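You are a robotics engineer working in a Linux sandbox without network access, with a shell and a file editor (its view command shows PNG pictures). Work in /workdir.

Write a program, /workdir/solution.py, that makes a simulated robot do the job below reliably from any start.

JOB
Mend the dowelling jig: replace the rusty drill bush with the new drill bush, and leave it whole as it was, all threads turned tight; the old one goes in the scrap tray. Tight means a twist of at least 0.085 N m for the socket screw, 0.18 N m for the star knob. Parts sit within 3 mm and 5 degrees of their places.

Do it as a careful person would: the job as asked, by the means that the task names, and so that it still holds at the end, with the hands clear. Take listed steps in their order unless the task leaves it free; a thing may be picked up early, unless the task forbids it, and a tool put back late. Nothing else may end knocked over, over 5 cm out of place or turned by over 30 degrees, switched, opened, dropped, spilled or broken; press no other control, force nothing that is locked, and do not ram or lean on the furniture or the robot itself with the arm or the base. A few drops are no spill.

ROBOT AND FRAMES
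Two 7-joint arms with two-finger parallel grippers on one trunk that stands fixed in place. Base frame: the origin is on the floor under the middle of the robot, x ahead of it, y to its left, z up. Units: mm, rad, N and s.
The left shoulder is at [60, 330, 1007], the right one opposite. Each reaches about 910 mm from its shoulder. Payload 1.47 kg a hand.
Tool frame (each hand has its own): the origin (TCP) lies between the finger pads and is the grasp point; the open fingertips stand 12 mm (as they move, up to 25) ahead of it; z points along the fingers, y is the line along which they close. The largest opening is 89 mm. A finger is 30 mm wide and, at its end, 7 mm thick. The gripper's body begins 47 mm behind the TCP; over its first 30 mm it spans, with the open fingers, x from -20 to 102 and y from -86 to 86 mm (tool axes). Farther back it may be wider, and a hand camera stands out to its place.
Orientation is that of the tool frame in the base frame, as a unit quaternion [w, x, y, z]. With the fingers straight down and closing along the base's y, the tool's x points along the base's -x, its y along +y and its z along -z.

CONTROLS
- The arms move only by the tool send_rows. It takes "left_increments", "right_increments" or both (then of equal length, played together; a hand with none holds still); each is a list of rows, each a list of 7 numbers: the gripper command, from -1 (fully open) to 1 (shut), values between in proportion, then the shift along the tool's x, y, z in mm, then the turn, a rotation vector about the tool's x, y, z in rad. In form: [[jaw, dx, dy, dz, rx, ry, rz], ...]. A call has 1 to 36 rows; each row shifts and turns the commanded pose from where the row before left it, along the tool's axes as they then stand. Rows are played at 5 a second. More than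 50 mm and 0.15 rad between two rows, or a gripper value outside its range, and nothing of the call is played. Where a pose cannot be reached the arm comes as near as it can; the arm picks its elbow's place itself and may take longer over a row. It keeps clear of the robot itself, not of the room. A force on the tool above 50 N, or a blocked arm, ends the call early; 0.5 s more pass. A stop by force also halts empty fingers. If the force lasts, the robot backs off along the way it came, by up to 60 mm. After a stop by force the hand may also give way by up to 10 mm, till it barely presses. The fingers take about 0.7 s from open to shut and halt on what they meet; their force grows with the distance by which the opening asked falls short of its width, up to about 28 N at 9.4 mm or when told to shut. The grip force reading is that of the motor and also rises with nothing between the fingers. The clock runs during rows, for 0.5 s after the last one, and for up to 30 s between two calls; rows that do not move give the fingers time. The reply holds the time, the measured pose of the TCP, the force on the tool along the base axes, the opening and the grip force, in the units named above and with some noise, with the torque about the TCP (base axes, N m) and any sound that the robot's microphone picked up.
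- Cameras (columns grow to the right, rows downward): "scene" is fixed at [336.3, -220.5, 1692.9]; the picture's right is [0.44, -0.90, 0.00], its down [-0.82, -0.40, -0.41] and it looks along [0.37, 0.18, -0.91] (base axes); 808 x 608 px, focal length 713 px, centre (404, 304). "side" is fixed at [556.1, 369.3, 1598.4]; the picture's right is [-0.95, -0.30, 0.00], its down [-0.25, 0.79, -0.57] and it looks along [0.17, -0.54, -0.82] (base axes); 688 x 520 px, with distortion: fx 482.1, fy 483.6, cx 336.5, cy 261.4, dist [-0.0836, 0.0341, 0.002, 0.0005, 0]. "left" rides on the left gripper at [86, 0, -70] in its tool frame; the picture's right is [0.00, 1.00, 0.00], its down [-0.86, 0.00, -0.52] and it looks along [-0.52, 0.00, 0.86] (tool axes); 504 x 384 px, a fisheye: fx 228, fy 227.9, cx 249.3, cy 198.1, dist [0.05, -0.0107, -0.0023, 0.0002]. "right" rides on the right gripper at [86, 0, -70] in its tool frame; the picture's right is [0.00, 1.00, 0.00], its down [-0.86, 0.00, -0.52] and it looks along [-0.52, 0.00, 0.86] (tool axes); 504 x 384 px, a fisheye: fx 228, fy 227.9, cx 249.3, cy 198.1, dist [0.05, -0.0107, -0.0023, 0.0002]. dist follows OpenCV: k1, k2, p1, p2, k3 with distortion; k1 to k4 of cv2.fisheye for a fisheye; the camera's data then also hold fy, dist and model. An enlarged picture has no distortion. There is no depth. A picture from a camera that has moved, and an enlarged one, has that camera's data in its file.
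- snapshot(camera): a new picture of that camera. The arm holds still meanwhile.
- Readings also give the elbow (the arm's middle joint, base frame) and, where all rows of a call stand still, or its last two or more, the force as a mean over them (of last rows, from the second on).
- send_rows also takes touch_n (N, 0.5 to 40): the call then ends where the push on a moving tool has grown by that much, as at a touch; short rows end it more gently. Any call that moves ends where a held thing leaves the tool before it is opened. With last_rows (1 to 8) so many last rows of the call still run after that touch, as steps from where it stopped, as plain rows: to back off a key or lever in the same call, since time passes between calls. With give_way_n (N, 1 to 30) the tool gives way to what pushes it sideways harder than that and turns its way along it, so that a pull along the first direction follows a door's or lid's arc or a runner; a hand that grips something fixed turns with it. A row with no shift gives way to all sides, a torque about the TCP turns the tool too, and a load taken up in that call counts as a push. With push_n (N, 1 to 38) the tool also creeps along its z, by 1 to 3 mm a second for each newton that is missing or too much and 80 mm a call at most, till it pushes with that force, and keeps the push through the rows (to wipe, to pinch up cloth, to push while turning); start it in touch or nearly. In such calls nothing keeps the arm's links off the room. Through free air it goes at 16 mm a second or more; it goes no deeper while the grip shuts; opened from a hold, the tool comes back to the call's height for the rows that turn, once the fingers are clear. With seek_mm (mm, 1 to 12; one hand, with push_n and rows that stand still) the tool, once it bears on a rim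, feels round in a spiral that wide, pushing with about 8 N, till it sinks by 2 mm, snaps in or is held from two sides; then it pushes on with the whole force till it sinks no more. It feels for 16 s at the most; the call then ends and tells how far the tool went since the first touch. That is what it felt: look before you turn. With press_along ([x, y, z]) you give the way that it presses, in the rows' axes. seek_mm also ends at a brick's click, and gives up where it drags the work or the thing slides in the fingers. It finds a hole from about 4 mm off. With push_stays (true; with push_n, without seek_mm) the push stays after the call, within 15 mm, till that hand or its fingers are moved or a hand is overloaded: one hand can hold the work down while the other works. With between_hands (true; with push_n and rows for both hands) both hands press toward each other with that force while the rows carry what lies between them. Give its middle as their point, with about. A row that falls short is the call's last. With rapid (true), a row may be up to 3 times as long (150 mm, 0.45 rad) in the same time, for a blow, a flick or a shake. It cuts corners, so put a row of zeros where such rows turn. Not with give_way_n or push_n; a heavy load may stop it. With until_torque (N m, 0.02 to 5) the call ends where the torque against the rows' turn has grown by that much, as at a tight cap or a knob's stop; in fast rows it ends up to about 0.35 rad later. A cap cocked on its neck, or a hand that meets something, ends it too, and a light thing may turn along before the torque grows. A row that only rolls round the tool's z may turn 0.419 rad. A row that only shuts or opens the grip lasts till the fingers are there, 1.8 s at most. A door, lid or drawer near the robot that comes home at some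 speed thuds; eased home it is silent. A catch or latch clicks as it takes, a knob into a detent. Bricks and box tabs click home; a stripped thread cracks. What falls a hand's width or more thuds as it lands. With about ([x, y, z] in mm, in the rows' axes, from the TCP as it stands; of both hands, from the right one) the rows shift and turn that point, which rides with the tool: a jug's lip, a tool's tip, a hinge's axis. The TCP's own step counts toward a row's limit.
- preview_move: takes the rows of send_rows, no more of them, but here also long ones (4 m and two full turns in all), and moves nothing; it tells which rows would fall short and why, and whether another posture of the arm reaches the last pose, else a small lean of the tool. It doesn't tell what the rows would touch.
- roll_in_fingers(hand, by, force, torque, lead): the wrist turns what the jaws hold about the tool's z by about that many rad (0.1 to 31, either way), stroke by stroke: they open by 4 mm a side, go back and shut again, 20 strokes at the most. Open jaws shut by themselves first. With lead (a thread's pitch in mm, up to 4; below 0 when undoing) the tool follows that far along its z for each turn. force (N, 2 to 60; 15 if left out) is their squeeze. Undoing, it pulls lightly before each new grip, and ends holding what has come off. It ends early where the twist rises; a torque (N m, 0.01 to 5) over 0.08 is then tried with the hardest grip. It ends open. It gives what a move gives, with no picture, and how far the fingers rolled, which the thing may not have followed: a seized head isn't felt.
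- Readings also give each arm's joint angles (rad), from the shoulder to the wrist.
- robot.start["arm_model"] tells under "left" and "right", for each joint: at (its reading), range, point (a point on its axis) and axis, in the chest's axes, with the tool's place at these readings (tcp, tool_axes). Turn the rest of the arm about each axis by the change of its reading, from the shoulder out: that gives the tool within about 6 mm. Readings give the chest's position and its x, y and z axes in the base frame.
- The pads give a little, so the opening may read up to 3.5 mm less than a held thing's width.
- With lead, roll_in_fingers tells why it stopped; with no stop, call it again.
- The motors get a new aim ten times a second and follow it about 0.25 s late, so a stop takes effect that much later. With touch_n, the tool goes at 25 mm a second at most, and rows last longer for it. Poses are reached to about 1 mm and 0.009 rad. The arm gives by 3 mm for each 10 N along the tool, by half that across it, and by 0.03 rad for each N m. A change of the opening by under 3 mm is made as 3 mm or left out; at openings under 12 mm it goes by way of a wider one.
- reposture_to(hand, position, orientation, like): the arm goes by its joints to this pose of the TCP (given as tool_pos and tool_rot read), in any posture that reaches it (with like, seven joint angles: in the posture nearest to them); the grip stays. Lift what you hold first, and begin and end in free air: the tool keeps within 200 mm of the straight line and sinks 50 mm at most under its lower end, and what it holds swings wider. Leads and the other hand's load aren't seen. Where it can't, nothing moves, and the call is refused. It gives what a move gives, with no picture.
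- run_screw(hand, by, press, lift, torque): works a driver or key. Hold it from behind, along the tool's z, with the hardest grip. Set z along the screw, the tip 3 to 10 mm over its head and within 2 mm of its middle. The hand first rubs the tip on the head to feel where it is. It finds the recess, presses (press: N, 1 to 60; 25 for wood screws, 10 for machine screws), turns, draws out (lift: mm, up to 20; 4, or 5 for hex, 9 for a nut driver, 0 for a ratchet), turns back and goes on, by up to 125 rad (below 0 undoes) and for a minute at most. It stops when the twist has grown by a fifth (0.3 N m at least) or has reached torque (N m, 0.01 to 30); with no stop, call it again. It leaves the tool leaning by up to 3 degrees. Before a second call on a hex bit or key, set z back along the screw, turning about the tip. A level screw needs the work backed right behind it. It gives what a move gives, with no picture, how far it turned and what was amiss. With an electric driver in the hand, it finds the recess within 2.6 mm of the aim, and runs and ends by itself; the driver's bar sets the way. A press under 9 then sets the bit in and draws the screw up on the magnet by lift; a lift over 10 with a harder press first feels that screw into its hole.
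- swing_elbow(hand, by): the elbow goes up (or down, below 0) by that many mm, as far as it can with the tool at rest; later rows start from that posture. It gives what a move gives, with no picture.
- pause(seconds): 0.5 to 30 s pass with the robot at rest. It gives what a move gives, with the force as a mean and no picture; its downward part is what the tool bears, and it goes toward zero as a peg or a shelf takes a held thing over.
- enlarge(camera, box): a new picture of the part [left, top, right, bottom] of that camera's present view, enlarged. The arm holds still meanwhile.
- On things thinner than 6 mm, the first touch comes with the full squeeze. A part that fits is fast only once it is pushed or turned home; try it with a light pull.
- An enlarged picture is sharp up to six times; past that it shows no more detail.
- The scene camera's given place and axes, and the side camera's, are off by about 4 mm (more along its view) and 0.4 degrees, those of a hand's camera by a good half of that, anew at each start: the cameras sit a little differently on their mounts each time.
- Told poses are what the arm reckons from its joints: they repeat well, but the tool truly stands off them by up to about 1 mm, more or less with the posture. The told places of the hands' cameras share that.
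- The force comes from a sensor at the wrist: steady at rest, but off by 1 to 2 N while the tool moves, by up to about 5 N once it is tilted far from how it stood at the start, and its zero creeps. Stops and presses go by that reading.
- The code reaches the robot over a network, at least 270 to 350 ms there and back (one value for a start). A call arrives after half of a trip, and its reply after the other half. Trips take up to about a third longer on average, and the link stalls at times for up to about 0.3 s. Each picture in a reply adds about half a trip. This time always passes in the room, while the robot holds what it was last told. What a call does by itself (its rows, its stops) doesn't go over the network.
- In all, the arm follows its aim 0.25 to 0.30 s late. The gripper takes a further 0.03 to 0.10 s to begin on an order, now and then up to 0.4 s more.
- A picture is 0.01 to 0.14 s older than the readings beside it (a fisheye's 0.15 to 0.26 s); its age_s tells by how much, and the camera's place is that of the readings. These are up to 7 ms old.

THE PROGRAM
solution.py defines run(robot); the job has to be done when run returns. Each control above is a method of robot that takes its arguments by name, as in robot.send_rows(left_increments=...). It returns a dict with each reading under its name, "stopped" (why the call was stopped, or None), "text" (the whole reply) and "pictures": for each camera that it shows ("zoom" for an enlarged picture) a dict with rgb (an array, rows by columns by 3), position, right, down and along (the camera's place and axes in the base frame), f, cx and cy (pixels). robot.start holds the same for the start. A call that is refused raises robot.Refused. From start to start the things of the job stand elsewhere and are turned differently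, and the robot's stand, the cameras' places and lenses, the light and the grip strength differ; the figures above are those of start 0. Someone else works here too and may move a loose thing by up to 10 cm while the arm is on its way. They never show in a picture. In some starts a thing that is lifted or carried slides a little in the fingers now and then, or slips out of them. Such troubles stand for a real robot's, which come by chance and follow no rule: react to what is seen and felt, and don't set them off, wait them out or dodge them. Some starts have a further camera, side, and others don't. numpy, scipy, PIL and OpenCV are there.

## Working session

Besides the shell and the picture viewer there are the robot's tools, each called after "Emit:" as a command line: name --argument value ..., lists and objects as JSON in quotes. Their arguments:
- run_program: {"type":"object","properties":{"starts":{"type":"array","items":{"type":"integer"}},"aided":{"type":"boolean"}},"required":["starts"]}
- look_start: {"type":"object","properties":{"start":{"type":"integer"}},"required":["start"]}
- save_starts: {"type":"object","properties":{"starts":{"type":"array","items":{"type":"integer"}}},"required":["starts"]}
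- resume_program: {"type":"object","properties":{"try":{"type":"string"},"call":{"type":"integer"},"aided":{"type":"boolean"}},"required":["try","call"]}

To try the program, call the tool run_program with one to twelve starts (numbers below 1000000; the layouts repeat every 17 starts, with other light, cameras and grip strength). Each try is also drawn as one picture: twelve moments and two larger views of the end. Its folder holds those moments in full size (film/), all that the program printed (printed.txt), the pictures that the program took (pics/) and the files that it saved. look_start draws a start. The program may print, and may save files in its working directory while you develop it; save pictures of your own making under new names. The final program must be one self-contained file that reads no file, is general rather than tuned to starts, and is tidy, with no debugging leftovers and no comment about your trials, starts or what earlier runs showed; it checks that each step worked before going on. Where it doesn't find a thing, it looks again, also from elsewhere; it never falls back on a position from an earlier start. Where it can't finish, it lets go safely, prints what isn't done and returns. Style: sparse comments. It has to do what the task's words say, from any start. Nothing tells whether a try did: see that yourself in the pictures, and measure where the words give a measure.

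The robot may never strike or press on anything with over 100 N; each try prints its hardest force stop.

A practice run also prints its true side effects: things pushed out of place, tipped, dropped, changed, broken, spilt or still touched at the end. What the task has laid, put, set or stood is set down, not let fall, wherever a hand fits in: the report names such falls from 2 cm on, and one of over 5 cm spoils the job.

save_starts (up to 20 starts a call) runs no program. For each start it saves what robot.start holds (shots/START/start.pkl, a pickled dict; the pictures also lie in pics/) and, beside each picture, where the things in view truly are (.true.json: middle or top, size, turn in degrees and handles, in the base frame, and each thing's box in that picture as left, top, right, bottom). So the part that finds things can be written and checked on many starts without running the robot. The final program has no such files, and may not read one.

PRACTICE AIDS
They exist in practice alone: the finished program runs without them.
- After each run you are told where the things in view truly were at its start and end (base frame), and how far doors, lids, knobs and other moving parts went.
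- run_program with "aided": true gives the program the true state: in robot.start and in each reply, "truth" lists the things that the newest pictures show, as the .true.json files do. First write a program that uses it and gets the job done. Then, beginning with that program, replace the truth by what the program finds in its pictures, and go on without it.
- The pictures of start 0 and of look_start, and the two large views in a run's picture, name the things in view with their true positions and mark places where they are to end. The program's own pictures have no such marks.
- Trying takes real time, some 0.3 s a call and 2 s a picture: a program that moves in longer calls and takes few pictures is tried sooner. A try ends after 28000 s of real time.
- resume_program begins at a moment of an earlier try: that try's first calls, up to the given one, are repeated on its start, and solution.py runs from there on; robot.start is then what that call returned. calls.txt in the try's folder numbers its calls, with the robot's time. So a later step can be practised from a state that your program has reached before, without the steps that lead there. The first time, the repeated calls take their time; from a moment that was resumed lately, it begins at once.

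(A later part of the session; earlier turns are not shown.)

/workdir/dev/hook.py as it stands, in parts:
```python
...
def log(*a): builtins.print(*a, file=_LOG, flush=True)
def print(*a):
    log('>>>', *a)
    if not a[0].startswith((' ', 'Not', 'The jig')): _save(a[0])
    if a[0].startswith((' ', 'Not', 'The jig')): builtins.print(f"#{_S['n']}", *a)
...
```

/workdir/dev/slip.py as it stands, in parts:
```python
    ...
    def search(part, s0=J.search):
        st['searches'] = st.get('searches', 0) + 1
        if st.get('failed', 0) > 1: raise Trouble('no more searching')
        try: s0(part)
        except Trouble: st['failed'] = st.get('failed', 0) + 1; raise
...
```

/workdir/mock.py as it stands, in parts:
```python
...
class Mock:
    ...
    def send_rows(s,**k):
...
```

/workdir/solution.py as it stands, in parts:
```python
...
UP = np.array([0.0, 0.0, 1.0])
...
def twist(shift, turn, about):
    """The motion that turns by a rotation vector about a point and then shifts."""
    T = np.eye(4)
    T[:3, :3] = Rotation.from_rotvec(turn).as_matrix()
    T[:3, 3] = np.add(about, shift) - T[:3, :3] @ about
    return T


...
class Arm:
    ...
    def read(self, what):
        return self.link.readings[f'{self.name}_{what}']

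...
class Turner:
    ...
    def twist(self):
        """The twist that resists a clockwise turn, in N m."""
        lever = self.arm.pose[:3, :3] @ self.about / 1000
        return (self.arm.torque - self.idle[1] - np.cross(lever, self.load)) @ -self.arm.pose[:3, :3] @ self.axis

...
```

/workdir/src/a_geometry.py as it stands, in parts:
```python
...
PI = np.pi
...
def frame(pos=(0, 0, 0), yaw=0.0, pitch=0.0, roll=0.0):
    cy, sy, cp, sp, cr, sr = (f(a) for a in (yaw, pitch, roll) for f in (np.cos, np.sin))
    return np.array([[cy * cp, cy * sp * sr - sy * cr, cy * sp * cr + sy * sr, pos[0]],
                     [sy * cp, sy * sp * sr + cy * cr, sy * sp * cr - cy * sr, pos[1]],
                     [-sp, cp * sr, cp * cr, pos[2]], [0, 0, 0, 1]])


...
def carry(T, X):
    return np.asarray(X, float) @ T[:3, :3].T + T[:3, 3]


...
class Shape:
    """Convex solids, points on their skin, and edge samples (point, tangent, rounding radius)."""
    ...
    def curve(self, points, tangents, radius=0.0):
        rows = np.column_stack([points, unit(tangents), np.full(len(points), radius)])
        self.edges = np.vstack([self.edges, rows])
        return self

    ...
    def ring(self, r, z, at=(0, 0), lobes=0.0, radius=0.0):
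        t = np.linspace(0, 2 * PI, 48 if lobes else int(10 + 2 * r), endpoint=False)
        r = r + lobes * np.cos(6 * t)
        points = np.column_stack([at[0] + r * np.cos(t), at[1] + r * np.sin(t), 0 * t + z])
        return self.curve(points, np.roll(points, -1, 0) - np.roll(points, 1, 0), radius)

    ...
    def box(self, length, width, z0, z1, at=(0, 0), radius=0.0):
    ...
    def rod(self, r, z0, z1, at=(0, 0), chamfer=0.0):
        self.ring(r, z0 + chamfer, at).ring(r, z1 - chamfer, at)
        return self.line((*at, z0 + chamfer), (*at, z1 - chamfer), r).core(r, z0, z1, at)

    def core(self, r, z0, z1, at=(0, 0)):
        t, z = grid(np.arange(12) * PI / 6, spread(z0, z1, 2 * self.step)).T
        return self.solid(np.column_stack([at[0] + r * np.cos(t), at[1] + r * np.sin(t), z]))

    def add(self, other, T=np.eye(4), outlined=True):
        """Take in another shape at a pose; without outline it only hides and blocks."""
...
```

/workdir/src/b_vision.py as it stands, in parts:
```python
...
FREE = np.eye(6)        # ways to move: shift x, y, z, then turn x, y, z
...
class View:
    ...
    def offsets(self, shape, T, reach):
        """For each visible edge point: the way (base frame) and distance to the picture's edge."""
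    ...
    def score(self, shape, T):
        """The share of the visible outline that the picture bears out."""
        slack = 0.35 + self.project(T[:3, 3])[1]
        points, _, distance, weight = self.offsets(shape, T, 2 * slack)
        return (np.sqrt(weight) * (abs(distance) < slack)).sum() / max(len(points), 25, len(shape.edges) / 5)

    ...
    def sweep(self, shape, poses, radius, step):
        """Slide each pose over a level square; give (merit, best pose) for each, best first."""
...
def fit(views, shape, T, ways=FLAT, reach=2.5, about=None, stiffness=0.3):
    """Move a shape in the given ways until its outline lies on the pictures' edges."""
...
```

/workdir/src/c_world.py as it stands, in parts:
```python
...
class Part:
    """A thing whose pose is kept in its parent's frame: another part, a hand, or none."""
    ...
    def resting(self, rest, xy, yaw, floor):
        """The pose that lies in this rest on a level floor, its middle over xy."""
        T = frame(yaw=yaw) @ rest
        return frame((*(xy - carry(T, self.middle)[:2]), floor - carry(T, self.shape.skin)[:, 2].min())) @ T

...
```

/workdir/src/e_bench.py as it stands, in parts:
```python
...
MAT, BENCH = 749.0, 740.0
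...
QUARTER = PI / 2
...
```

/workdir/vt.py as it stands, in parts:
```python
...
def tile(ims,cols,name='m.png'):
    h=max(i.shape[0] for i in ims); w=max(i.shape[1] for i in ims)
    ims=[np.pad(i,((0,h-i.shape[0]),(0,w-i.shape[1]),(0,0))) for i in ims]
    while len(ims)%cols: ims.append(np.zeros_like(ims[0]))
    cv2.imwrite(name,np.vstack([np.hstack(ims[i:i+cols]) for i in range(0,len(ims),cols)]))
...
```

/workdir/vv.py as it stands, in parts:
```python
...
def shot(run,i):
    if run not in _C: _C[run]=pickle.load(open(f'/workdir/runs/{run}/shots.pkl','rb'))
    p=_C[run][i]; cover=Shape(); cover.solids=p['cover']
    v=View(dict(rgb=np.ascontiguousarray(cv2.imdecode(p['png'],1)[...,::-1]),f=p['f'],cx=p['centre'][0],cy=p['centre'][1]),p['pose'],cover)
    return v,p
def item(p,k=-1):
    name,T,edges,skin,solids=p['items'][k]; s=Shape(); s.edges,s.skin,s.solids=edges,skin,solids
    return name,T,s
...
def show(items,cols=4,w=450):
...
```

```bash
cd /workdir && python3 - <<'E'
import glob,re
import numpy as np
for f in sorted(glob.glob('runs/02[0-6]_*/log.txt')):
    for l in open(f):
        m=re.search(r'inspect\[(\d+)\] (.*?) (\d\.\d\d) off \[(.*?)\] moved \[(.*?)\] turn \[(.*?)\].*err \[(.*?)\]',l)
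        if m:
            mv,tn,er=[np.array(m.group(i).split(),float) for i in (5,6,7)]
            if abs(mv).max()>2.5 or abs(tn).max()>3 or abs(er).max()>3: print(f[5:-8],m.group(1),m.group(2),m.group(3),mv,tn,er)
E
```

```text
020_start0 53 hex key 0.87 [-7.14 -0.5   2.13] [-0.  -4.5  0.2] [ 2.4 -3.3 -4. ]
020_start0 54 hex key 0.84 [ 4.37 -0.3  -2.41] [-0.4  2.7 -0.1] [-2.  -1.9 -1.4]
020_start0 56 hex key 0.84 [-0.43  1.3  -2.63] [ 0.5 -0.5  0.4] [-0.8  1.4  0.9]
020_start0 58 hex key 0.96 [2.67 0.46 2.19] [ 0.2  1.7 -0.8] [-1.9  1.1 -1.5]
020_start0 63 hex key 0.91 [-2.52  0.7   0.22] [ 0.1 -1.6  0.1] [ 1.2  0.2 -2.5]
020_start0 75 hex key 0.81 [-3.2   1.34 -0.2 ] [ 0.  -1.8  0.9] [-1.  -0.  -0.6]
020_start2 57 hex key 0.71 [-8.85 -2.51  2.46] [ 1.  -4.6  0.1] [-0.3  5.5 -3.3]
020_start2 59 hex key 0.78 [ 8.63 -0.79 -2.36] [0.2 4.5 0.5] [ 0.2  1.6 -0.5]
020_start2 65 hex key 0.81 [-4.32  1.97 -1.85] [-0.2 -2.6 -0.7] [ 2.5 -3.4  1.4]
020_start2 66 hex key 0.89 [1.16 1.01 0.85] [-0.3  0.1  0.3] [ 3.2 -1.3  0.2]
020_start2 68 hex key 0.66 [-0.18  0.22 -1.81] [-0.3 -0.1  0.4] [-2.9  3.5  2.4]
020_start2 70 hex key 0.66 [7.72 0.19 1.83] [-0.2  4.   0.1] [-2.5  0.   0.1]
020_start2 77 hex key 0.67 [-3.    0.34  1.23] [-0.1 -1.4  0. ] [-2.5  2.3 -1.3]
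020_start2 82 hex key 0.69 [-0.6   0.09  0.2 ] [ 0.1 -0.6  0.1] [-2.8  3.9 -2. ]
020_start2 86 hex key 0.68 [-0.03  0.83  1.05] [ 0.1 -0.3 -1.1] [-2.7  3.1 -2.6]
020_start5 38 new bush 0.85 [-0.13 -0.27 -0.2 ] [-1.   0.4  3.5] [ 0.5  0.7 -0.3]
020_start5 56 hex key 0.94 [-3.67  2.6   1.45] [-0.4 -2.   0.4] [ 3.  -1.9 -2.9]
020_start5 57 hex key 0.78 [ 8.57 -1.24 -0.92] [-0.1  4.8  0.1] [-0.1 -0.5 -1.8]
020_start5 59 hex key 0.92 [-8.26 -1.2   0.7 ] [-0.5 -4.6 -0.2] [ 1.3  4.6 -2.6]
020_start5 61 hex key 0.98 [ 4.53 -1.2  -1.53] [0.5 2.  0.4] [ 1.3  1.1 -1.4]
020_start5 65 hex key 0.71 [-6.96  2.4   2.33] [-0.2 -4.1  0.1] [ 3.3 -2.9 -3.8]
020_start5 66 hex key 0.88 [ 0.87 -0.81 -1.62] [-0.1  0.3 -0.3] [-1.8 -3.8 -2.2]
020_start5 68 hex key 0.66 [ 8.55  1.   -2.04] [-0.3  5.   0.3] [-1.9 -0.  -0.3]
020_start5 72 hex key 0.85 [-17.9   -0.52  -3.76] [ -1.  -10.1  -1.1] [-0.1  8.6  4. ]
020_start5 74 hex key 0.87 [ 0.31 -0.4  -0.1 ] [0.  0.2 0.1] [0.2 8.7 2.4]
020_start5 75 hex key 0.85 [-3.52 -1.22 -1.59] [ 0.5 -2.   0.2] [-0.3 10.4  3.4]
020_start5 77 hex key 0.86 [-3.24 -0.37 -1.15] [ 0.1 -1.8  0.4] [ 0.4 12.3  3.3]
020_start8 57 hex key 0.93 [-6.36  1.27 -0.58] [-0.2 -3.8 -0.4] [-0.9 -4.9 -0.1]
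020_start8 59 hex key 0.66 [6.72 0.35 2.11] [-0.4  3.4  1.1] [-2.9  0.7 -1.7]
020_start8 64 hex key 0.69 [4.33 0.36 0.08] [-0.1  2.1 -0.2] [-1.8 -0.6 -2.9]
020_start8 66 hex key 0.66 [-5.27 -0.36  0.03] [ 0.2 -2.6  0. ] [-2.8  2.7 -2.6]
020_start8 68 hex key 0.69 [-1.12  0.53  1.04] [-0.3 -0.3 -0.3] [-2.3  3.  -3.8]
020_start8 70 hex key 0.67 [-1.86 -0.29  0.16] [-0.  -0.8 -0.1] [-2.3  4.3 -3.8]
020_start8 71 hex key 0.69 [-2.08 -0.25  0.98] [ 0.1 -0.6 -0.2] [-2.4  5.7 -5.5]
020_start8 73 hex key 0.66 [-1.2  -0.15 -0.2 ] [-0.  -0.7 -0.1] [-2.4  6.7 -5.6]
020_start8 75 hex key 0.68 [-3.71  0.38  1.62] [-0.2 -1.5 -0.7] [-1.9  8.6 -7. ]
020_start8 77 hex key 0.70 [-1.86 -0.25  0.13] [ 0.  -0.5 -1. ] [-1.3  8.9 -7.9]
022_start0 11 hex key 0.84 [ 2.51 -0.13 -0.04] [ 0.1  1.4 -0. ] [ 0.3 -0.  -0. ]
022_start16 11 hex key 0.88 [ 3.04  0.64 -0.05] [-0.4  1.7  0. ] [ 0.2 -0.5 -0.7]
022_start16 21 hex key 0.87 [ 4.08  0.12 -0.09] [-0.1  2.3  0. ] [-0.3 -0.2  0.1]
023_start0 11 hex key 0.90 [ 2.86  0.13 -0.05] [-0.1  1.6 -0. ] [-0.1 -0.4 -0.1]
023_start9 11 hex key 0.81 [ 2.89  0.15 -0.03] [-0.1  1.6 -0. ] [-0.2 -0.1  0.2]
024_start6 60 hex key 0.81 [ 2.77 -0.48 -0.03] [ 0.3  1.6 -0. ] [-0.2  0.3 -0.2]
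026_start0 44 hex key 0.99 [-7.14  0.91 -0.25] [-0.5 -4.   0. ] [ 0.3  0.6 -0.7]
026_start4 58 hex key 0.65 [ 7.94  1.71 -0.34] [-1.   4.5 -0. ] [-0.   0.7  8.5]
026_start4 60 hex key 0.81 [ 5.44 -0.1  -0.58] [ 0.   3.1 -0.1] [-0.8 -2.8  9.3]
026_start4 61 hex key 0.73 [-0.1  -0.26  0.02] [ 0.1 -0.1 -0. ] [-0.9 -3.3  8.1]
026_start4 63 hex key 0.81 [ 0.06 -0.12 -0.01] [ 0.1  0.  -0. ] [-0.  -3.3  9. ]
026_start4 64 hex key 0.83 [ 0.   -0.13  0.  ] [ 0.1  0.  -0. ] [-0.2 -2.5  8.8]
026_start4 66 hex key 0.75 [ 0.02 -0.1  -0.  ] [ 0.1  0.  -0. ] [-0.2 -3.2  8.3]
```

```bash
cd /workdir && sed -n 283,292p runs/026_start0/calls.txt | cut -c1-200; cat src/a_*.py > solution.py; cat >> solution.py <<'E'

def run(robot):
    np.set_printoptions(precision=2, suppress=True)
    S = {'r': robot.start}
    def send(rows, tag, **o):
        r = S['r'] = robot.send_rows(right_increments=np.array(rows, float).tolist(), **o)
        t = robot.snapshot(camera='right')['truth']
        s = [(x['name'][:6], x.get('centre'), x.get('yaw'), x.get('tilt')) for x in t if x['name'] in ('keeper plate', 'dowelling jig body') or 'screw' in x['name']]
        print(tag, r['right_tool_pos'], r['right_gripper_width'], r.get('right_mean force', r['right_wrist_force']), r['right_torque'], (r['stopped'] or '')[:30], s)
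    about = np.array([6.5, 0, 0])
    def roll(a, ahead=0):
        n = int(abs(a) / 0.2) + 1
        return [[1, *twist(UP * ahead / n, UP * a / n, about)[:3, 3], *(UP * a / n)]] * n + rest
    rest = [[1, 0, 0, 0, 0, 0, 0]] * 2
    up = lambda d: [[1, 0, 0, -d / 2, 0, 0, 0]] * 2 + rest
    send(rest, 'rest')
    send(up(3), 'up3'); send(up(-3), 'down')
    for i in range(3): send(roll(-0.6), 'ccw')
    send(up(3), 'up3')
    send(roll(-0.6), 'ccw pulled'); send(roll(-0.6), 'ccw pulled')
    send(up(3), 'up6'); send(roll(-0.6), 'ccw pulled'); send(up(3), 'up9')
E
python3 -m py_compile solution.py
```

```text
283 709.5 s enlarge
284 711.0 s send_rows
285 712.4 s send_rows
286 715.3 s send_rows
287 716.4 s send_rows
288 717.6 s send_rows
289 721.2 s send_rows
290 722.9 s send_rows
291 724.0 s send_rows
292 728.4 s send_rows
```

Emit:
resume_program --try "026_start0" --call 288 --aided true

```text
start 0: the program ran to its end; ended at 744 s after 24 calls; force stops 0; side effects: jig screw1 is still touched; picture: runs/027_start0/film.png
truly, at the start (base frame, mm): dowelling jig body middle [637.0, -106.0, 782.0], turned -43.0 degrees; drill bush middle [607.0, -91.0, 779.0], turned -43.0 degrees; drill bush middle [662.0, 167.0, 769.0], turned -64.0 degrees; drill bush middle [654.0, -135.0, 779.0], turned -43.0 degrees; keeper plate middle [637.0, -106.0, 792.0], turned -43.0 degrees; stop bar middle [649.0, -93.0, 801.0], turned -43.0 degrees; socket screw middle [589.0, -74.0, 786.0], turned -43.0 degrees; socket screw middle [672.0, -152.0, 786.0], turned -43.0 degrees; star knob middle [649.0, -93.0, 820.0], turned -43.0 degrees; rusty drill bush middle [630.0, -113.0, 779.0], turned -43.0 degrees; scrap tray top [790.0, -350.0, 753.0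], turned -90.0 degrees; tee handle hex key middle [633.0, -349.0, 810.0], turned -90.0 degrees; jig repair job board middle [705.0, -100.0, 767.0], turned -90.0 degrees
truly, at the end (base frame, mm): dowelling jig body middle [625.0, -113.0, 782.0], turned -56.0 degrees; drill bush middle [598.0, -93.0, 779.0], turned -53.0 degrees; drill bush middle [578.0, 120.0, 769.0], turned -81.0 degrees; drill bush middle [635.0, -145.0, 779.0], turned -59.0 degrees; keeper plate middle [626.0, -113.0, 793.0], turned -55.0 degrees; stop bar middle [618.0, -190.0, 757.0], turned -43.0 degrees; socket screw middle [585.0, -71.0, 791.0], turned 53.0 degrees; socket screw middle [650.0, -168.0, 798.0], turned 152.0 degrees; star knob middle [728.0, -189.0, 760.0], turned 17.0 degrees; rusty drill bush middle [617.0, -119.0, 779.0], turned -56.0 degrees; scrap tray top [790.0, -350.0, 753.0], turned -90.0 degrees; jig repair job board middle [705.0, -100.0, 767.0], turned -90.0 degrees; tee handle hex key middle [634.0, -349.0, 810.0], turned -90.0 degrees; scrap tray middle [790.0, -350.0, 760.0], turned -90.0 degrees; care kit job board middle [705.0, -155.0, 540.0], turned -90.0 degrees; dowelling jig leaflet middle [1015.0, -93.0, 873.0], turned -94.0 degrees
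0.0]  [('dowell', [635.0, -108.0, 782.0], -43.0, 0), ('keeper', [636.0, -107.0, 792.0], -43.0, 5), ('socket', [586.0, -76.0, 791.0], 63.0, 0), ('socket', [670.0, -154.0, 791.0], -56.0, 0)]
ccw [663.5, -159.9, 825.4] 8.7 [4.71, -4.63, 0.76] [0.01, 0.04, -0.04]  [('dowell', [633.0, -107.0, 782.0], -44.0, 0), ('keeper', [633.0, -107.0, 792.0], -44.0, 7), ('socket', [585.0, -74.0, 791.0], 62.0, 0), ('socket', [666.0, -154.0, 791.0], -22.0, 1)]
ccw [659.7, -159.1, 825.5] 8.7 [4.99, -4.53, 0.08] [0.1, 0.01, -0.02]  [('dowell', [627.0, -104.0, 782.0], -47.0, 0), ('keeper', [628.0, -104.0, 792.0], -47.0, 7), ('socket', [582.0, -69.0, 791.0], 62.0, 0), ('socket', [658.0, -152.0, 791.0], 12.0, 0)]
ccw [655.2, -158.8, 825.2] 8.7 [4.43, -2.65, 0.18] [0.12, 0.02, 0.0]  [('dowell', [623.0, -103.0, 782.0], -52.0, 0), ('keeper', [624.0, -103.0, 792.0], -52.0, 7), ('socket', [580.0, -65.0, 791.0], 60.0, 0), ('socket', [650.0, -154.0, 791.0], 47.0, 0)]
up3 [654.0, -158.4, 827.5] 8.7 [2.31, -2.55, -0.46] [0.07, 0.06, 0.01]  [('dowell', [622.0, -103.0, 782.0], -52.0, 0), ('keeper', [623.0, -103.0, 792.0], -52.0, 7), ('socket', [580.0, -64.0, 791.0], 60.0, 0), ('socket', [649.0, -154.0, 793.0], 47.0, 0)]
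ccw pulled [651.7, -158.3, 827.4] 8.7 [0.93, 1.87, -0.41] [0.21, 0.1, -0.02]  [('dowell', [621.0, -103.0, 782.0], -53.0, 0), ('keeper', [621.0, -104.0, 792.0], -54.0, 3), ('socket', [578.0, -64.0, 791.0], 55.0, 0), ('socket', [646.0, -157.0, 793.0], 82.0, 1)]
ccw pulled [651.2, -159.8, 827.7] 8.7 [-0.4, 4.56, -0.33] [0.28, 0.16, -0.03]  [('dowell', [622.0, -107.0, 782.0], -55.0, 0), ('keeper', [622.0, -107.0, 792.0], -55.0, 2), ('socket', [581.0, -65.0, 791.0], 52.0, 0), ('socket', [646.0, -162.0, 793.0], 117.0, 3)]
up6 [651.3, -160.9, 829.8] 8.7 [-0.05, 3.26, -1.66] [0.26, 0.19, -0.03]  [('dowell', [622.0, -108.0, 782.0], -56.0, 0), ('keeper', [623.0, -108.0, 793.0], -56.0, 3), ('socket', [582.0, -66.0, 791.0], 51.0, 0), ('socket', [646.0, -163.0, 795.0], 117.0, 3)]
ccw pulled [653.4, -163.6, 829.9] 8.7 [-1.57, 3.83, -0.68] [0.24, 0.24, -0.03]  [('dowell', [625.0, -113.0, 782.0], -56.0, 0), ('keeper', [625.0, -114.0, 792.0], -55.0, 4), ('socket', [585.0, -71.0, 791.0], 53.0, 0), ('socket', [650.0, -168.0, 796.0], 152.0, 4)]
up9 [653.3, -163.6, 832.4] 8.7 [-1.05, 3.98, -1.66] [0.26, 0.19, -0.03]  [('dowell', [625.0, -113.0, 782.0], -56.0, 0), ('keeper', [626.0, -113.0, 793.0], -55.0, 5), ('socket', [585.0, -71.0, 791.0], 53.0, 0), ('socket', [650.0, -168.0, 798.0], 152.0, 5)]
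```

```bash
cd /workdir && head -4 runs/027_start0/printed.txt | cut -c1-330; sed -i 's/about = np.array(\[6.5, 0, 0\])/about = np.array([-6.5, 0, 0])/' solution.py; python3 - <<'E'
s=open('solution.py').read()
i=s.index("    send(rest, 'rest')")
s=s[:i]+'''    for i in range(3): send(roll(-1.2, -0.19), 'ccw')
    send(up(3), 'up3'); send(up(3), 'up6'); send(up(-6), 'down')
    send(roll(1.0), 'cw'); send(up(3), 'up3'); send(roll(-1.0), 'ccw pulled'); send(up(3), 'up6')
'''
open('solution.py','w').write(s)
E
```

```text
rest [664.0, -158.4, 825.2] 9.6 [0.46, -0.37, -0.14] [0.13, 0.1, 0.0]  [('dowell', [635.0, -108.0, 782.0], -43.0, 0), ('keeper', [635.0, -108.0, 792.0], -43.0, 5), ('socket', [586.0, -77.0, 791.0], 64.0, 0), ('socket', [670.0, -154.0, 791.0], -69.0, 0)]
up3 [664.7, -158.4, 828.1] 8.7 [1.08, -0.7, -1.49] [0.16, 0.18, -0.01]  [('dowell', [635.0, -108.0, 782.0], -43.0, 0), ('keeper', [635.0, -108.0, 792.0], -43.0, 5), ('socket', [586.0, -77.0, 791.0], 63.0, 0), ('socket', [670.0, -154.0, 794.0], -56.0, 0)]
down [664.1, -157.9, 825.4] 8.7 [0.86, -0.5, 0.9] [0.13, 0.13, 0.0]  [('dowell', [635.0, -108.0, 782.0], -43.0, 0), ('keeper', [636.0, -107.0, 792.0], -43.0, 5), ('socket', [586.0, -76.0, 791.0], 63.0, 0), ('socket', [670.0, -154.0, 791.0], -56.0, 0)]
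ccw [663.5, -159.9, 825.4] 8.7 [4.71, -4.63, 0.76] [0.01, 0.04, -0.04]  [('dowell', [633.0, -107.0, 782.0], -44.0, 0), ('keeper', [633.0, -107.0, 792.0], -44.0, 7), ('socket', [585.0, -74.0, 791.0], 62.0, 0), ('socket', [666.0, -154.0, 791.0], -22.0, 1)]
```

Emit:
resume_program --try "026_start0" --call 288 --aided true

```text
start 0: the program ran to its end; ended at 744 s after 20 calls; force stops 0; side effects: jig screw1 is still touched; picture: runs/028_start0/film.png
truly, at the start (base frame, mm): dowelling jig body middle [637.0, -106.0, 782.0], turned -43.0 degrees; drill bush middle [607.0, -91.0, 779.0], turned -43.0 degrees; drill bush middle [662.0, 167.0, 769.0], turned -64.0 degrees; drill bush middle [654.0, -135.0, 779.0], turned -43.0 degrees; keeper plate middle [637.0, -106.0, 792.0], turned -43.0 degrees; stop bar middle [649.0, -93.0, 801.0], turned -43.0 degrees; socket screw middle [589.0, -74.0, 786.0], turned -43.0 degrees; socket screw middle [672.0, -152.0, 786.0], turned -43.0 degrees; star knob middle [649.0, -93.0, 820.0], turned -43.0 degrees; rusty drill bush middle [630.0, -113.0, 779.0], turned -43.0 degrees; scrap tray top [790.0, -350.0, 753.0], turned -90.0 degrees; tee handle hex key middle [633.0, -349.0, 810.0], turned -90.0 degrees; jig repair job board middle [705.0, -100.0, 767.0], turned -90.0 degrees
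truly, at the end (base frame, mm): dowelling jig body middle [635.0, -109.0, 784.0], turned -43.0 degrees; drill bush middle [605.0, -94.0, 780.0], turned -42.0 degrees; drill bush middle [578.0, 120.0, 769.0], turned -81.0 degrees; drill bush middle [651.0, -138.0, 781.0], turned -43.0 degrees; keeper plate middle [635.0, -108.0, 794.0], turned -43.0 degrees; stop bar middle [618.0, -190.0, 757.0], turned -43.0 degrees; socket screw middle [586.0, -77.0, 792.0], turned 63.0 degrees; socket screw middle [669.0, -155.0, 793.0], turned -87.0 degrees; star knob middle [728.0, -189.0, 760.0], turned 17.0 degrees; rusty drill bush middle [628.0, -116.0, 780.0], turned -44.0 degrees; scrap tray top [790.0, -350.0, 753.0], turned -90.0 degrees; jig repair job board middle [705.0, -100.0, 767.0], turned -90.0 degrees; tee handle hex key middle [634.0, -349.0, 810.0], turned -90.0 degrees; scrap tray middle [790.0, -350.0, 760.0], turned -90.0 degrees; dowelling jig leaflet middle [1015.0, -93.0, 873.0], turned -94.0 degrees
.13, 0.1, -0.04]  [('dowell', [635.0, -108.0, 782.0], -43.0, 0), ('keeper', [635.0, -108.0, 792.0], -43.0, 5), ('socket', [586.0, -77.0, 791.0], 64.0, 0), ('socket', [670.0, -154.0, 791.0], -68.0, 0)]
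ccw [675.5, -154.8, 824.9] 9.9 [1.23, 1.34, 0.81] [0.15, 0.1, -0.02]  [('dowell', [635.0, -108.0, 782.0], -43.0, 0), ('keeper', [635.0, -108.0, 792.0], -43.0, 5), ('socket', [586.0, -77.0, 791.0], 63.0, 0), ('socket', [670.0, -154.0, 791.0], -68.0, 0)]
ccw [672.5, -148.9, 825.1] 9.6 [1.43, 0.11, -0.16] [0.13, 0.06, 0.02]  [('dowell', [635.0, -108.0, 782.0], -43.0, 0), ('keeper', [635.0, -108.0, 792.0], -43.0, 5), ('socket', [586.0, -77.0, 791.0], 63.0, 0), ('socket', [670.0, -154.0, 791.0], -68.0, 0)]
up3 [672.7, -148.8, 826.7] 9.6 [1.22, -1.07, -1.55] [0.16, 0.21, 0.0]  [('dowell', [635.0, -108.0, 782.0], -43.0, 0), ('keeper', [635.0, -108.0, 792.0], -43.0, 5), ('socket', [586.0, -77.0, 791.0], 63.0, 0), ('socket', [670.0, -154.0, 793.0], -68.0, 0)]
up6 [672.4, -148.6, 830.3] 9.6 [0.56, -0.69, -0.35] [0.09, 0.09, 0.01]  [('dowell', [635.0, -108.0, 782.0], -43.0, 0), ('keeper', [635.0, -108.0, 792.0], -43.0, 5), ('socket', [586.0, -77.0, 791.0], 63.0, 0), ('socket', [670.0, -154.0, 796.0], -68.0, 0)]
down [672.0, -149.5, 825.1] 9.6 [-0.37, -1.05, 2.26] [0.06, 0.14, -0.02]  [('dowell', [634.0, -108.0, 782.0], -43.0, 0), ('keeper', [635.0, -108.0, 792.0], -43.0, 5), ('socket', [586.0, -77.0, 791.0], 63.0, 0), ('socket', [669.0, -154.0, 791.0], -68.0, 0)]
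cw [675.2, -154.2, 824.9] 9.6 [-1.4, -0.39, 2.77] [0.11, 0.17, 0.0]  [('dowell', [634.0, -108.0, 782.0], -43.0, 0), ('keeper', [635.0, -108.0, 792.0], -43.0, 5), ('socket', [586.0, -77.0, 791.0], 63.0, 0), ('socket', [669.0, -154.0, 791.0], -127.0, 0)]
up3 [675.2, -154.2, 824.9] 9.6 [-1.27, 0.55, -2.45] [0.19, 0.11, -0.01]  [('dowell', [634.0, -108.0, 782.0], -43.0, 0), ('keeper', [635.0, -108.0, 792.0], -43.0, 5), ('socket', [586.0, -77.0, 791.0], 63.0, 0), ('socket', [669.0, -154.0, 791.0], -127.0, 0)]
ccw pulled [672.4, -149.1, 825.2] 8.7 [-0.32, 0.2, -5.46] [0.2, 0.08, -0.01]  [('dowell', [635.0, -109.0, 782.0], -43.0, 0), ('keeper', [635.0, -108.0, 792.0], -43.0, 6), ('socket', [586.0, -77.0, 791.0], 63.0, 0), ('socket', [669.0, -155.0, 791.0], -87.0, 0)]
up6 [672.1, -148.9, 827.1] 8.7 [-0.6, 0.53, -6.47] [0.17, 0.12, -0.01]  [('dowell', [635.0, -109.0, 784.0], -43.0, 1), ('keeper', [635.0, -108.0, 794.0], -43.0, 6), ('socket', [586.0, -77.0, 792.0], 63.0, 1), ('socket', [669.0, -155.0, 793.0], -87.0, 1)]
```

```bash
cd /workdir && cat runs/028_start0/printed.txt | cut -c1-330
```

```text
ccw [671.6, -160.7, 825.0] 9.6 [2.57, -0.49, 1.26] [0.13, 0.1, -0.04]  [('dowell', [635.0, -108.0, 782.0], -43.0, 0), ('keeper', [635.0, -108.0, 792.0], -43.0, 5), ('socket', [586.0, -77.0, 791.0], 64.0, 0), ('socket', [670.0, -154.0, 791.0], -68.0, 0)]
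ccw [675.5, -154.8, 824.9] 9.9 [1.23, 1.34, 0.81] [0.15, 0.1, -0.02]  [('dowell', [635.0, -108.0, 782.0], -43.0, 0), ('keeper', [635.0, -108.0, 792.0], -43.0, 5), ('socket', [586.0, -77.0, 791.0], 63.0, 0), ('socket', [670.0, -154.0, 791.0], -68.0, 0)]
ccw [672.5, -148.9, 825.1] 9.6 [1.43, 0.11, -0.16] [0.13, 0.06, 0.02]  [('dowell', [635.0, -108.0, 782.0], -43.0, 0), ('keeper', [635.0, -108.0, 792.0], -43.0, 5), ('socket', [586.0, -77.0, 791.0], 63.0, 0), ('socket', [670.0, -154.0, 791.0], -68.0, 0)]
up3 [672.7, -148.8, 826.7] 9.6 [1.22, -1.07, -1.55] [0.16, 0.21, 0.0]  [('dowell', [635.0, -108.0, 782.0], -43.0, 0), ('keeper', [635.0, -108.0, 792.0], -43.0, 5), ('socket', [586.0, -77.0, 791.0], 63.0, 0), ('socket', [670.0, -154.0, 793.0], -68.0, 0)]
up6 [672.4, -148.6, 830.3] 9.6 [0.56, -0.69, -0.35] [0.09, 0.09, 0.01]  [('dowell', [635.0, -108.0, 782.0], -43.0, 0), ('keeper', [635.0, -108.0, 792.0], -43.0, 5), ('socket', [586.0, -77.0, 791.0], 63.0, 0), ('socket', [670.0, -154.0, 796.0], -68.0, 0)]
down [672.0, -149.5, 825.1] 9.6 [-0.37, -1.05, 2.26] [0.06, 0.14, -0.02]  [('dowell', [634.0, -108.0, 782.0], -43.0, 0), ('keeper', [635.0, -108.0, 792.0], -43.0, 5), ('socket', [586.0, -77.0, 791.0], 63.0, 0), ('socket', [669.0, -154.0, 791.0], -68.0, 0)]
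cw [675.2, -154.2, 824.9] 9.6 [-1.4, -0.39, 2.77] [0.11, 0.17, 0.0]  [('dowell', [634.0, -108.0, 782.0], -43.0, 0), ('keeper', [635.0, -108.0, 792.0], -43.0, 5), ('socket', [586.0, -77.0, 791.0], 63.0, 0), ('socket', [669.0, -154.0, 791.0], -127.0, 0)]
up3 [675.2, -154.2, 824.9] 9.6 [-1.27, 0.55, -2.45] [0.19, 0.11, -0.01]  [('dowell', [634.0, -108.0, 782.0], -43.0, 0), ('keeper', [635.0, -108.0, 792.0], -43.0, 5), ('socket', [586.0, -77.0, 791.0], 63.0, 0), ('socket', [669.0, -154.0, 791.0], -127.0, 0)]
ccw pulled [672.4, -149.1, 825.2] 8.7 [-0.32, 0.2, -5.46] [0.2, 0.08, -0.01]  [('dowell', [635.0, -109.0, 782.0], -43.0, 0), ('keeper', [635.0, -108.0, 792.0], -43.0, 6), ('socket', [586.0, -77.0, 791.0], 63.0, 0), ('socket', [669.0, -155.0, 791.0], -87.0, 0)]
up6 [672.1, -148.9, 827.1] 8.7 [-0.6, 0.53, -6.47] [0.17, 0.12, -0.01]  [('dowell', [635.0, -109.0, 784.0], -43.0, 1), ('keeper', [635.0, -108.0, 794.0], -43.0, 6), ('socket', [586.0, -77.0, 792.0], 63.0, 1), ('socket', [669.0, -155.0, 793.0], -87.0, 1)]
```

```bash
cd /workdir && cat vv.py ms.py | head -70; python3 ms.py 3 420 026_start11:81,82,83,66,67,68
```

```text
import pickle,glob,sys,time
src=''.join(open(f).read() for f in sorted(glob.glob('/workdir/src/[a-g]_*.py')))
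exec(compile(src,'src','exec'))
np.set_printoptions(precision=2, suppress=True, linewidth=200)
_C={}
def shot(run,i):
    if run not in _C: _C[run]=pickle.load(open(f'/workdir/runs/{run}/shots.pkl','rb'))
    p=_C[run][i]; cover=Shape(); cover.solids=p['cover']
    v=View(dict(rgb=np.ascontiguousarray(cv2.imdecode(p['png'],1)[...,::-1]),f=p['f'],cx=p['centre'][0],cy=p['centre'][1]),p['pose'],cover)
    return v,p
def item(p,k=-1):
    name,T,edges,skin,solids=p['items'][k]; s=Shape(); s.edges,s.skin,s.solids=edges,skin,solids
    return name,T,s
class R0:
    class Refused(Exception): pass
    def __init__(s,n): s.start=pickle.load(open(f'/workdir/shots/{n}/start.pkl','rb'))
def job(n,board):
    J=Job(R0(n)); J.board.pose=frame((*board,MAT))
    for part,at in J.fittings.items(): part.pose=J.board.pose@frame(at)
    J.body.pose=J.new.pose=J.board.pose; J.body.lost=J.new.lost=True
    return J
def show(items,cols=4,w=450):
    ims=[]
    for v,shape,T,txt in items:
        im=np.ascontiguousarray(v.rgb[...,::-1]); s=w/max(im.shape[:2]); im=cv2.resize(im,None,fx=s,fy=s,interpolation=cv2.INTER_AREA if s<1 else cv2.INTER_CUBIC)
        if shape is not None:
            slack=0.35+v.project(T[:3,3])[1]
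            pts,_,d,wt=v.offsets(shape,T,2*slack)
            for (u,vv),dd,ww in zip(v.project(pts)[0],d,wt):
                g=np.sqrt(ww)*(abs(dd)<slack); cv2.circle(im,(int((u+.5)*s*16),int((vv+.5)*s*16)),18,(0,int(255*g),int(255*(1-g))),-1,cv2.LINE_AA,4)
        c=np.zeros((w,w,3),np.uint8); c[:im.shape[0],:im.shape[1]]=im[:w,:w]; cv2.putText(c,txt,(4,16),0,.5,(0,0,255),1); ims.append(c)
    while len(ims)%cols: ims.append(np.zeros_like(ims[0]))
    cv2.imwrite('/workdir/m.png',np.vstack([np.hstack(ims[i:i+cols]) for i in range(0,len(ims),cols)]))
import sys,pickle,cv2,numpy as np
# ms.py COLS W run:idx,idx ...
cols=int(sys.argv[1]); w=int(sys.argv[2]); ims=[]
import glob,os
NOM=os.environ.get('NOM')
for a in sys.argv[3:]:
    r,*ix=a.split(':'); d=glob.glob(f'runs/{r}*')[0] if '_' not in r else 'runs/'+r
    S=pickle.load(open(d+'/shots.pkl','rb'))
    I=range(len(S)) if not ix else [int(i) for i in ix[0].split(',')]
    for i in I:
        p=S[i]; im=p['rgb'] if 'rgb' in p else cv2.imdecode(p['png'],1)[...,::-1]
        im=np.ascontiguousarray(im[...,::-1]); s=w/max(im.shape[:2]); im=cv2.resize(im,None,fx=s,fy=s,interpolation=cv2.INTER_AREA if s<1 else cv2.INTER_CUBIC)
        if not NOM:
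            for m in p.get('marks',[])[-1:]:
                for u,v in m: cv2.circle(im,(int(u*s*16),int(v*s*16)),12,(0,255,0),-1,cv2.LINE_AA,4)
        c=np.zeros((w,w,3),np.uint8); c[:im.shape[0],:im.shape[1]]=im[:w,:w]; cv2.putText(c,f"{r}:{i} {p.get('tag','')}",(4,16),0,.5,(0,0,255),1); ims.append(c)
while len(ims)%cols: ims.append(np.zeros_like(ims[0]))
cv2.imwrite('m.png',np.vstack([np.hstack(ims[i:i+cols]) for i in range(0,len(ims),cols)]))
```

View /workdir/m.png

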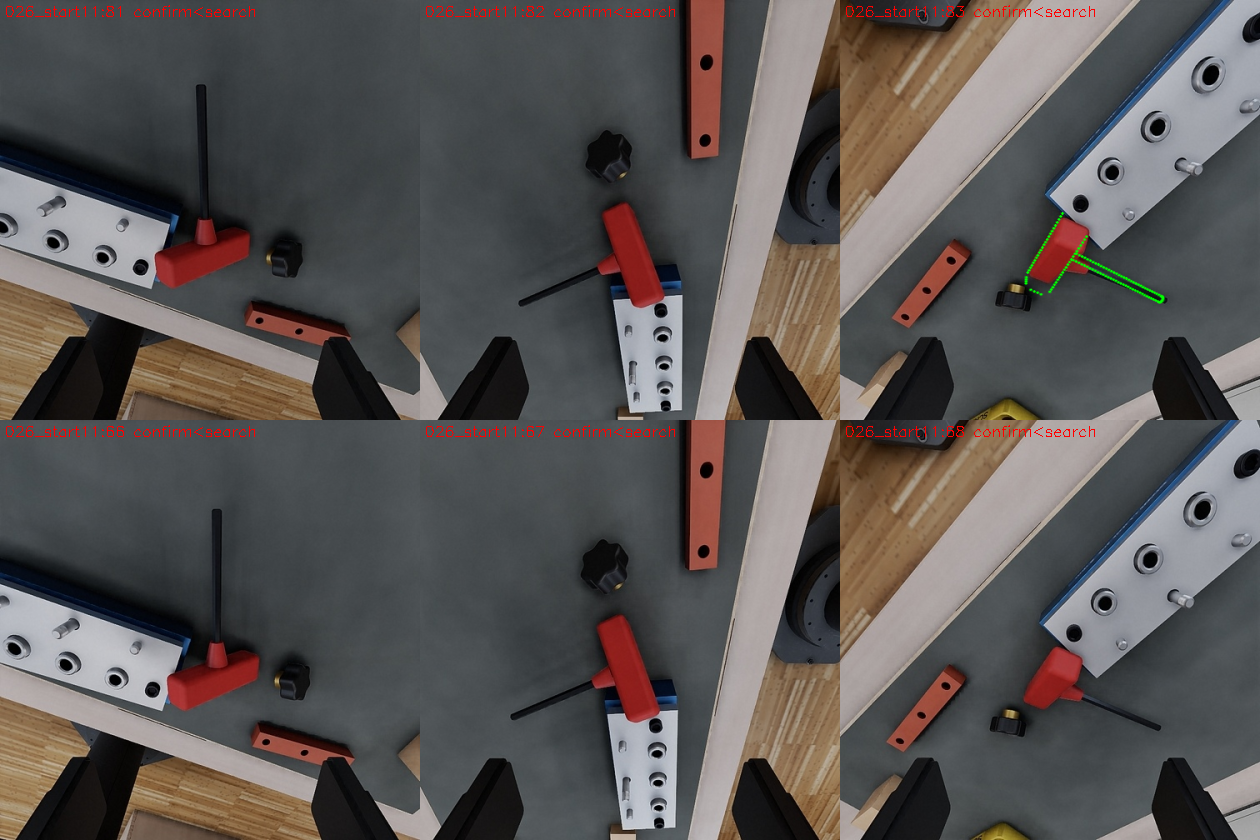

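```bash
cd /workdir && cat > t13.py <<'E'
exec(open('vv.py').read())
V=[shot('026_start11',i)[0] for i in (81,82,83)]
_,p=shot('026_start11',83)
key=Shape().box(76,20,92,112,radius=4).rod(2.7,0,78)
P=Part('k',key,PI); P.middle=np.array([0,0,102.])
t=time.time()
props=[frame(pitch=a,roll=QUARTER+b) for a in (-1.1,-0.7,-0.35,0,0.35,0.7,1.1) for b in (-0.5,-0.25,0,0.25,0.5)]
name,T0,_=item(p); mid=carry(T0,P.middle)
poses=[P.resting(R,mid[:2],y,MAT) for R in props for y in np.arange(60)*PI/30]
c=[]
for v in V:
    c+=[T for _,T in v.sweep(key,poses,16,2.4)[:15]]
print(time.time()-t)
F=[fit(V,key,fit(V,key,T,FREE,8,P.middle),FREE,3,P.middle) for T in c]
S=[np.mean([v.score(key,T) for v in V]) for T in F]
print(np.round(S,2),time.time()-t)
T=F[np.argmax(S)]; print(T,carry(T,(0,0,56)))
for r0,r1,z0 in [(5,7,78),(5.5,7,78),(5,7,80),(4.5,7,78),(5,6.5,78),(5,7.5,78),(5,7,76),(5.5,7.5,78),(4.5,6.5,78),(5,6,78)]:
    s=Shape(1.0).ring(r0,z0)
    z=np.linspace(z0,92,10); s.curve(np.column_stack([0*z,0*z,z]),np.tile(UP,(10,1)),0.0); s.edges[-10:,6]=np.linspace(r0,r1,10)
    s.core(r0-0.3,z0,92).add(key,outlined=False)
    print(r0,r1,z0,[round(v.score(s,T),2) for v in V],[np.round(np.average(abs(v.offsets(s,T,1.5)[2]),weights=v.offsets(s,T,1.5)[3]+1e-6),2) for v in V])
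show([(v,key,T,'') for v in V],3,420)
E
python3 t13.py
```

```text
24.20559048652649
[0.77 0.3  0.52 0.51 0.35 0.3  0.66 0.51 0.77 0.45 0.48 0.4  0.37 0.52 0.49 0.77 0.53 0.64 0.58 0.65 0.4  0.65 0.57 0.43 0.53 0.54 0.39 0.54 0.46 0.72 0.77 0.71 0.38 0.34 0.46 0.46 0.5  0.36 0.4
 0.43 0.4  0.44 0.45 0.49 0.35] 28.13463854789734
[[  0.31   0.3   -0.9  722.62]
 [ -0.68  -0.59  -0.43 -21.93]
 [ -0.66   0.75   0.02 779.84]
 [  0.     0.     0.     1.  ]] [672.   -45.86 781.07]
5 7 78 [np.float64(0.4), np.float64(0.57), np.float64(0.58)] [np.float64(0.8), np.float64(0.64), np.float64(0.62)]
5.5 7 78 [np.float64(0.44), np.float64(0.55), np.float64(0.62)] [np.float64(0.6), np.float64(0.37), np.float64(0.41)]
5 7 80 [np.float64(0.27), np.float64(0.5), np.float64(0.45)] [np.float64(0.88), np.float64(0.88), np.float64(0.76)]
4.5 7 78 [np.float64(0.2), np.float64(0.37), np.float64(0.46)] [np.float64(0.96), np.float64(0.93), np.float64(0.86)]
5 6.5 78 [np.float64(0.38), np.float64(0.53), np.float64(0.42)] [np.float64(0.78), np.float64(0.71), np.float64(0.63)]
5 7.5 78 [np.float64(0.46), np.float64(0.57), np.float64(0.56)] [np.float64(0.68), np.float64(0.55), np.float64(0.46)]
5 7 76 [np.float64(0.54), np.float64(0.67), np.float64(0.84)] [np.float64(0.57), np.float64(0.54), np.float64(0.53)]
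5.5 7.5 78 [np.float64(0.49), np.float64(0.58), np.float64(0.6)] [np.float64(0.44), np.float64(0.26), np.float64(0.29)]
4.5 6.5 78 [np.float64(0.23), np.float64(0.27), np.float64(0.38)] [np.float64(0.96), np.float64(0.95), np.float64(0.84)]
5 6 78 [np.float64(0.32), np.float64(0.45), np.float64(0.42)] [np.float64(0.74), np.float64(0.74), np.float64(0.6)]
```

View /workdir/m.png

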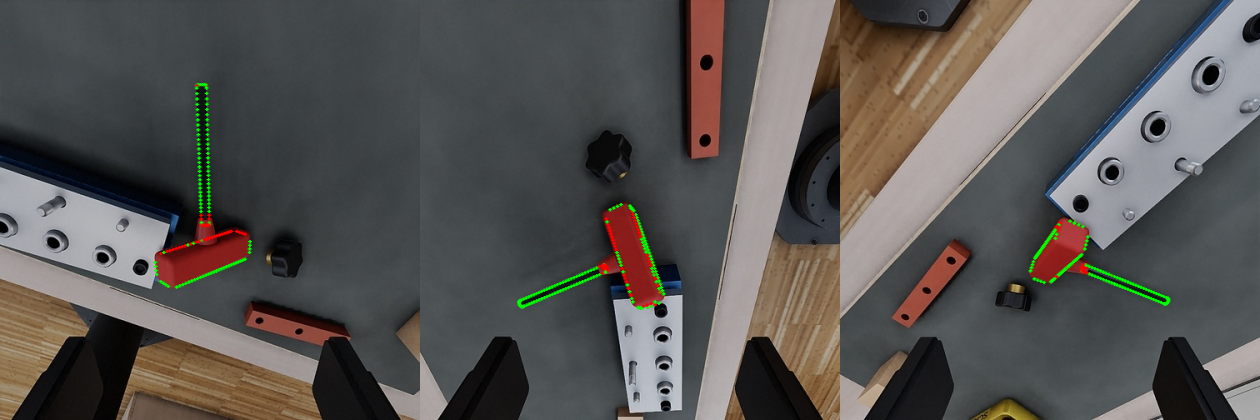

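```bash
cd /workdir && cat > t14.py <<'E'
exec(open('vv.py').read())
from scipy.optimize import minimize
G=[([shot('026_start11',i)[0] for i in (81,82,83,66,67,68)],np.array([[0.31,0.3,-0.9,722.62],[-0.68,-0.59,-0.43,-21.93],[-0.66,0.75,0.02,779.84],[0,0,0,1]]))]
G[0][1][:3,:3]=Rotation.from_matrix(G[0][1][:3,:3]).as_matrix()
for run,ix in (('026_start4',(82,83)),('026_start4',(84,)),('026_start0',(40,41,42)),('026_start0',(39,)),('026_start4',(57,))):
    G.append(([shot(run,i)[0] for i in ix],item(shot(run,ix[-1])[1])[1]))
def mk(q):
    L,W,z0,z1,rad,r0,r1,zn=q
    s=Shape().box(L,W,z0,z1,radius=rad).rod(2.7,0,zn).ring(r0,zn).core(r0,zn,z0)
    z=np.linspace(zn+1,z0-1,6); s.curve(np.column_stack([0*z,0*z,z]),np.tile(UP,(6,1)),np.linspace(r0,r1,6))
    return s
def ev(q,out=False):
    s=mk(q); r=[];I=[]
    for V,T in G:
        F=fit(V,s,T,FREE,2,(0,0,102)); r+=[v.score(s,F) for v in V]; I+=[(v,s,F,'%.2f'%v.score(s,F)) for v in V[:3]]
    if out: show(I[:12],4,320)
    return np.mean(r)
q=np.array([76,20,92,112,4,5.6,7.5,77.]); best=ev(q); print(best)
for it in range(3):
    for k,d in enumerate([1,1,1,1,1,.4,.4,1]):
        for sg in (1,-1):
            while True:
                n=q.copy(); n[k]+=sg*d/(1+(it==2)); e=ev(n)
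                if e>best+1e-3: q,best=n,e
                else: break
    print(q,best,flush=True)
ev(q,True)
E
python3 t14.py
```

```text
0.822805091402891
[ 76.   21.   91.  112.    4.    5.2   7.5  77. ] 0.8867153200483504
[ 76.   21.   91.  112.    4.    5.2   7.5  77. ] 0.8867153200483504
[ 76.   21.   91.  112.    4.    5.2   7.5  77. ] 0.8867153200483504
```

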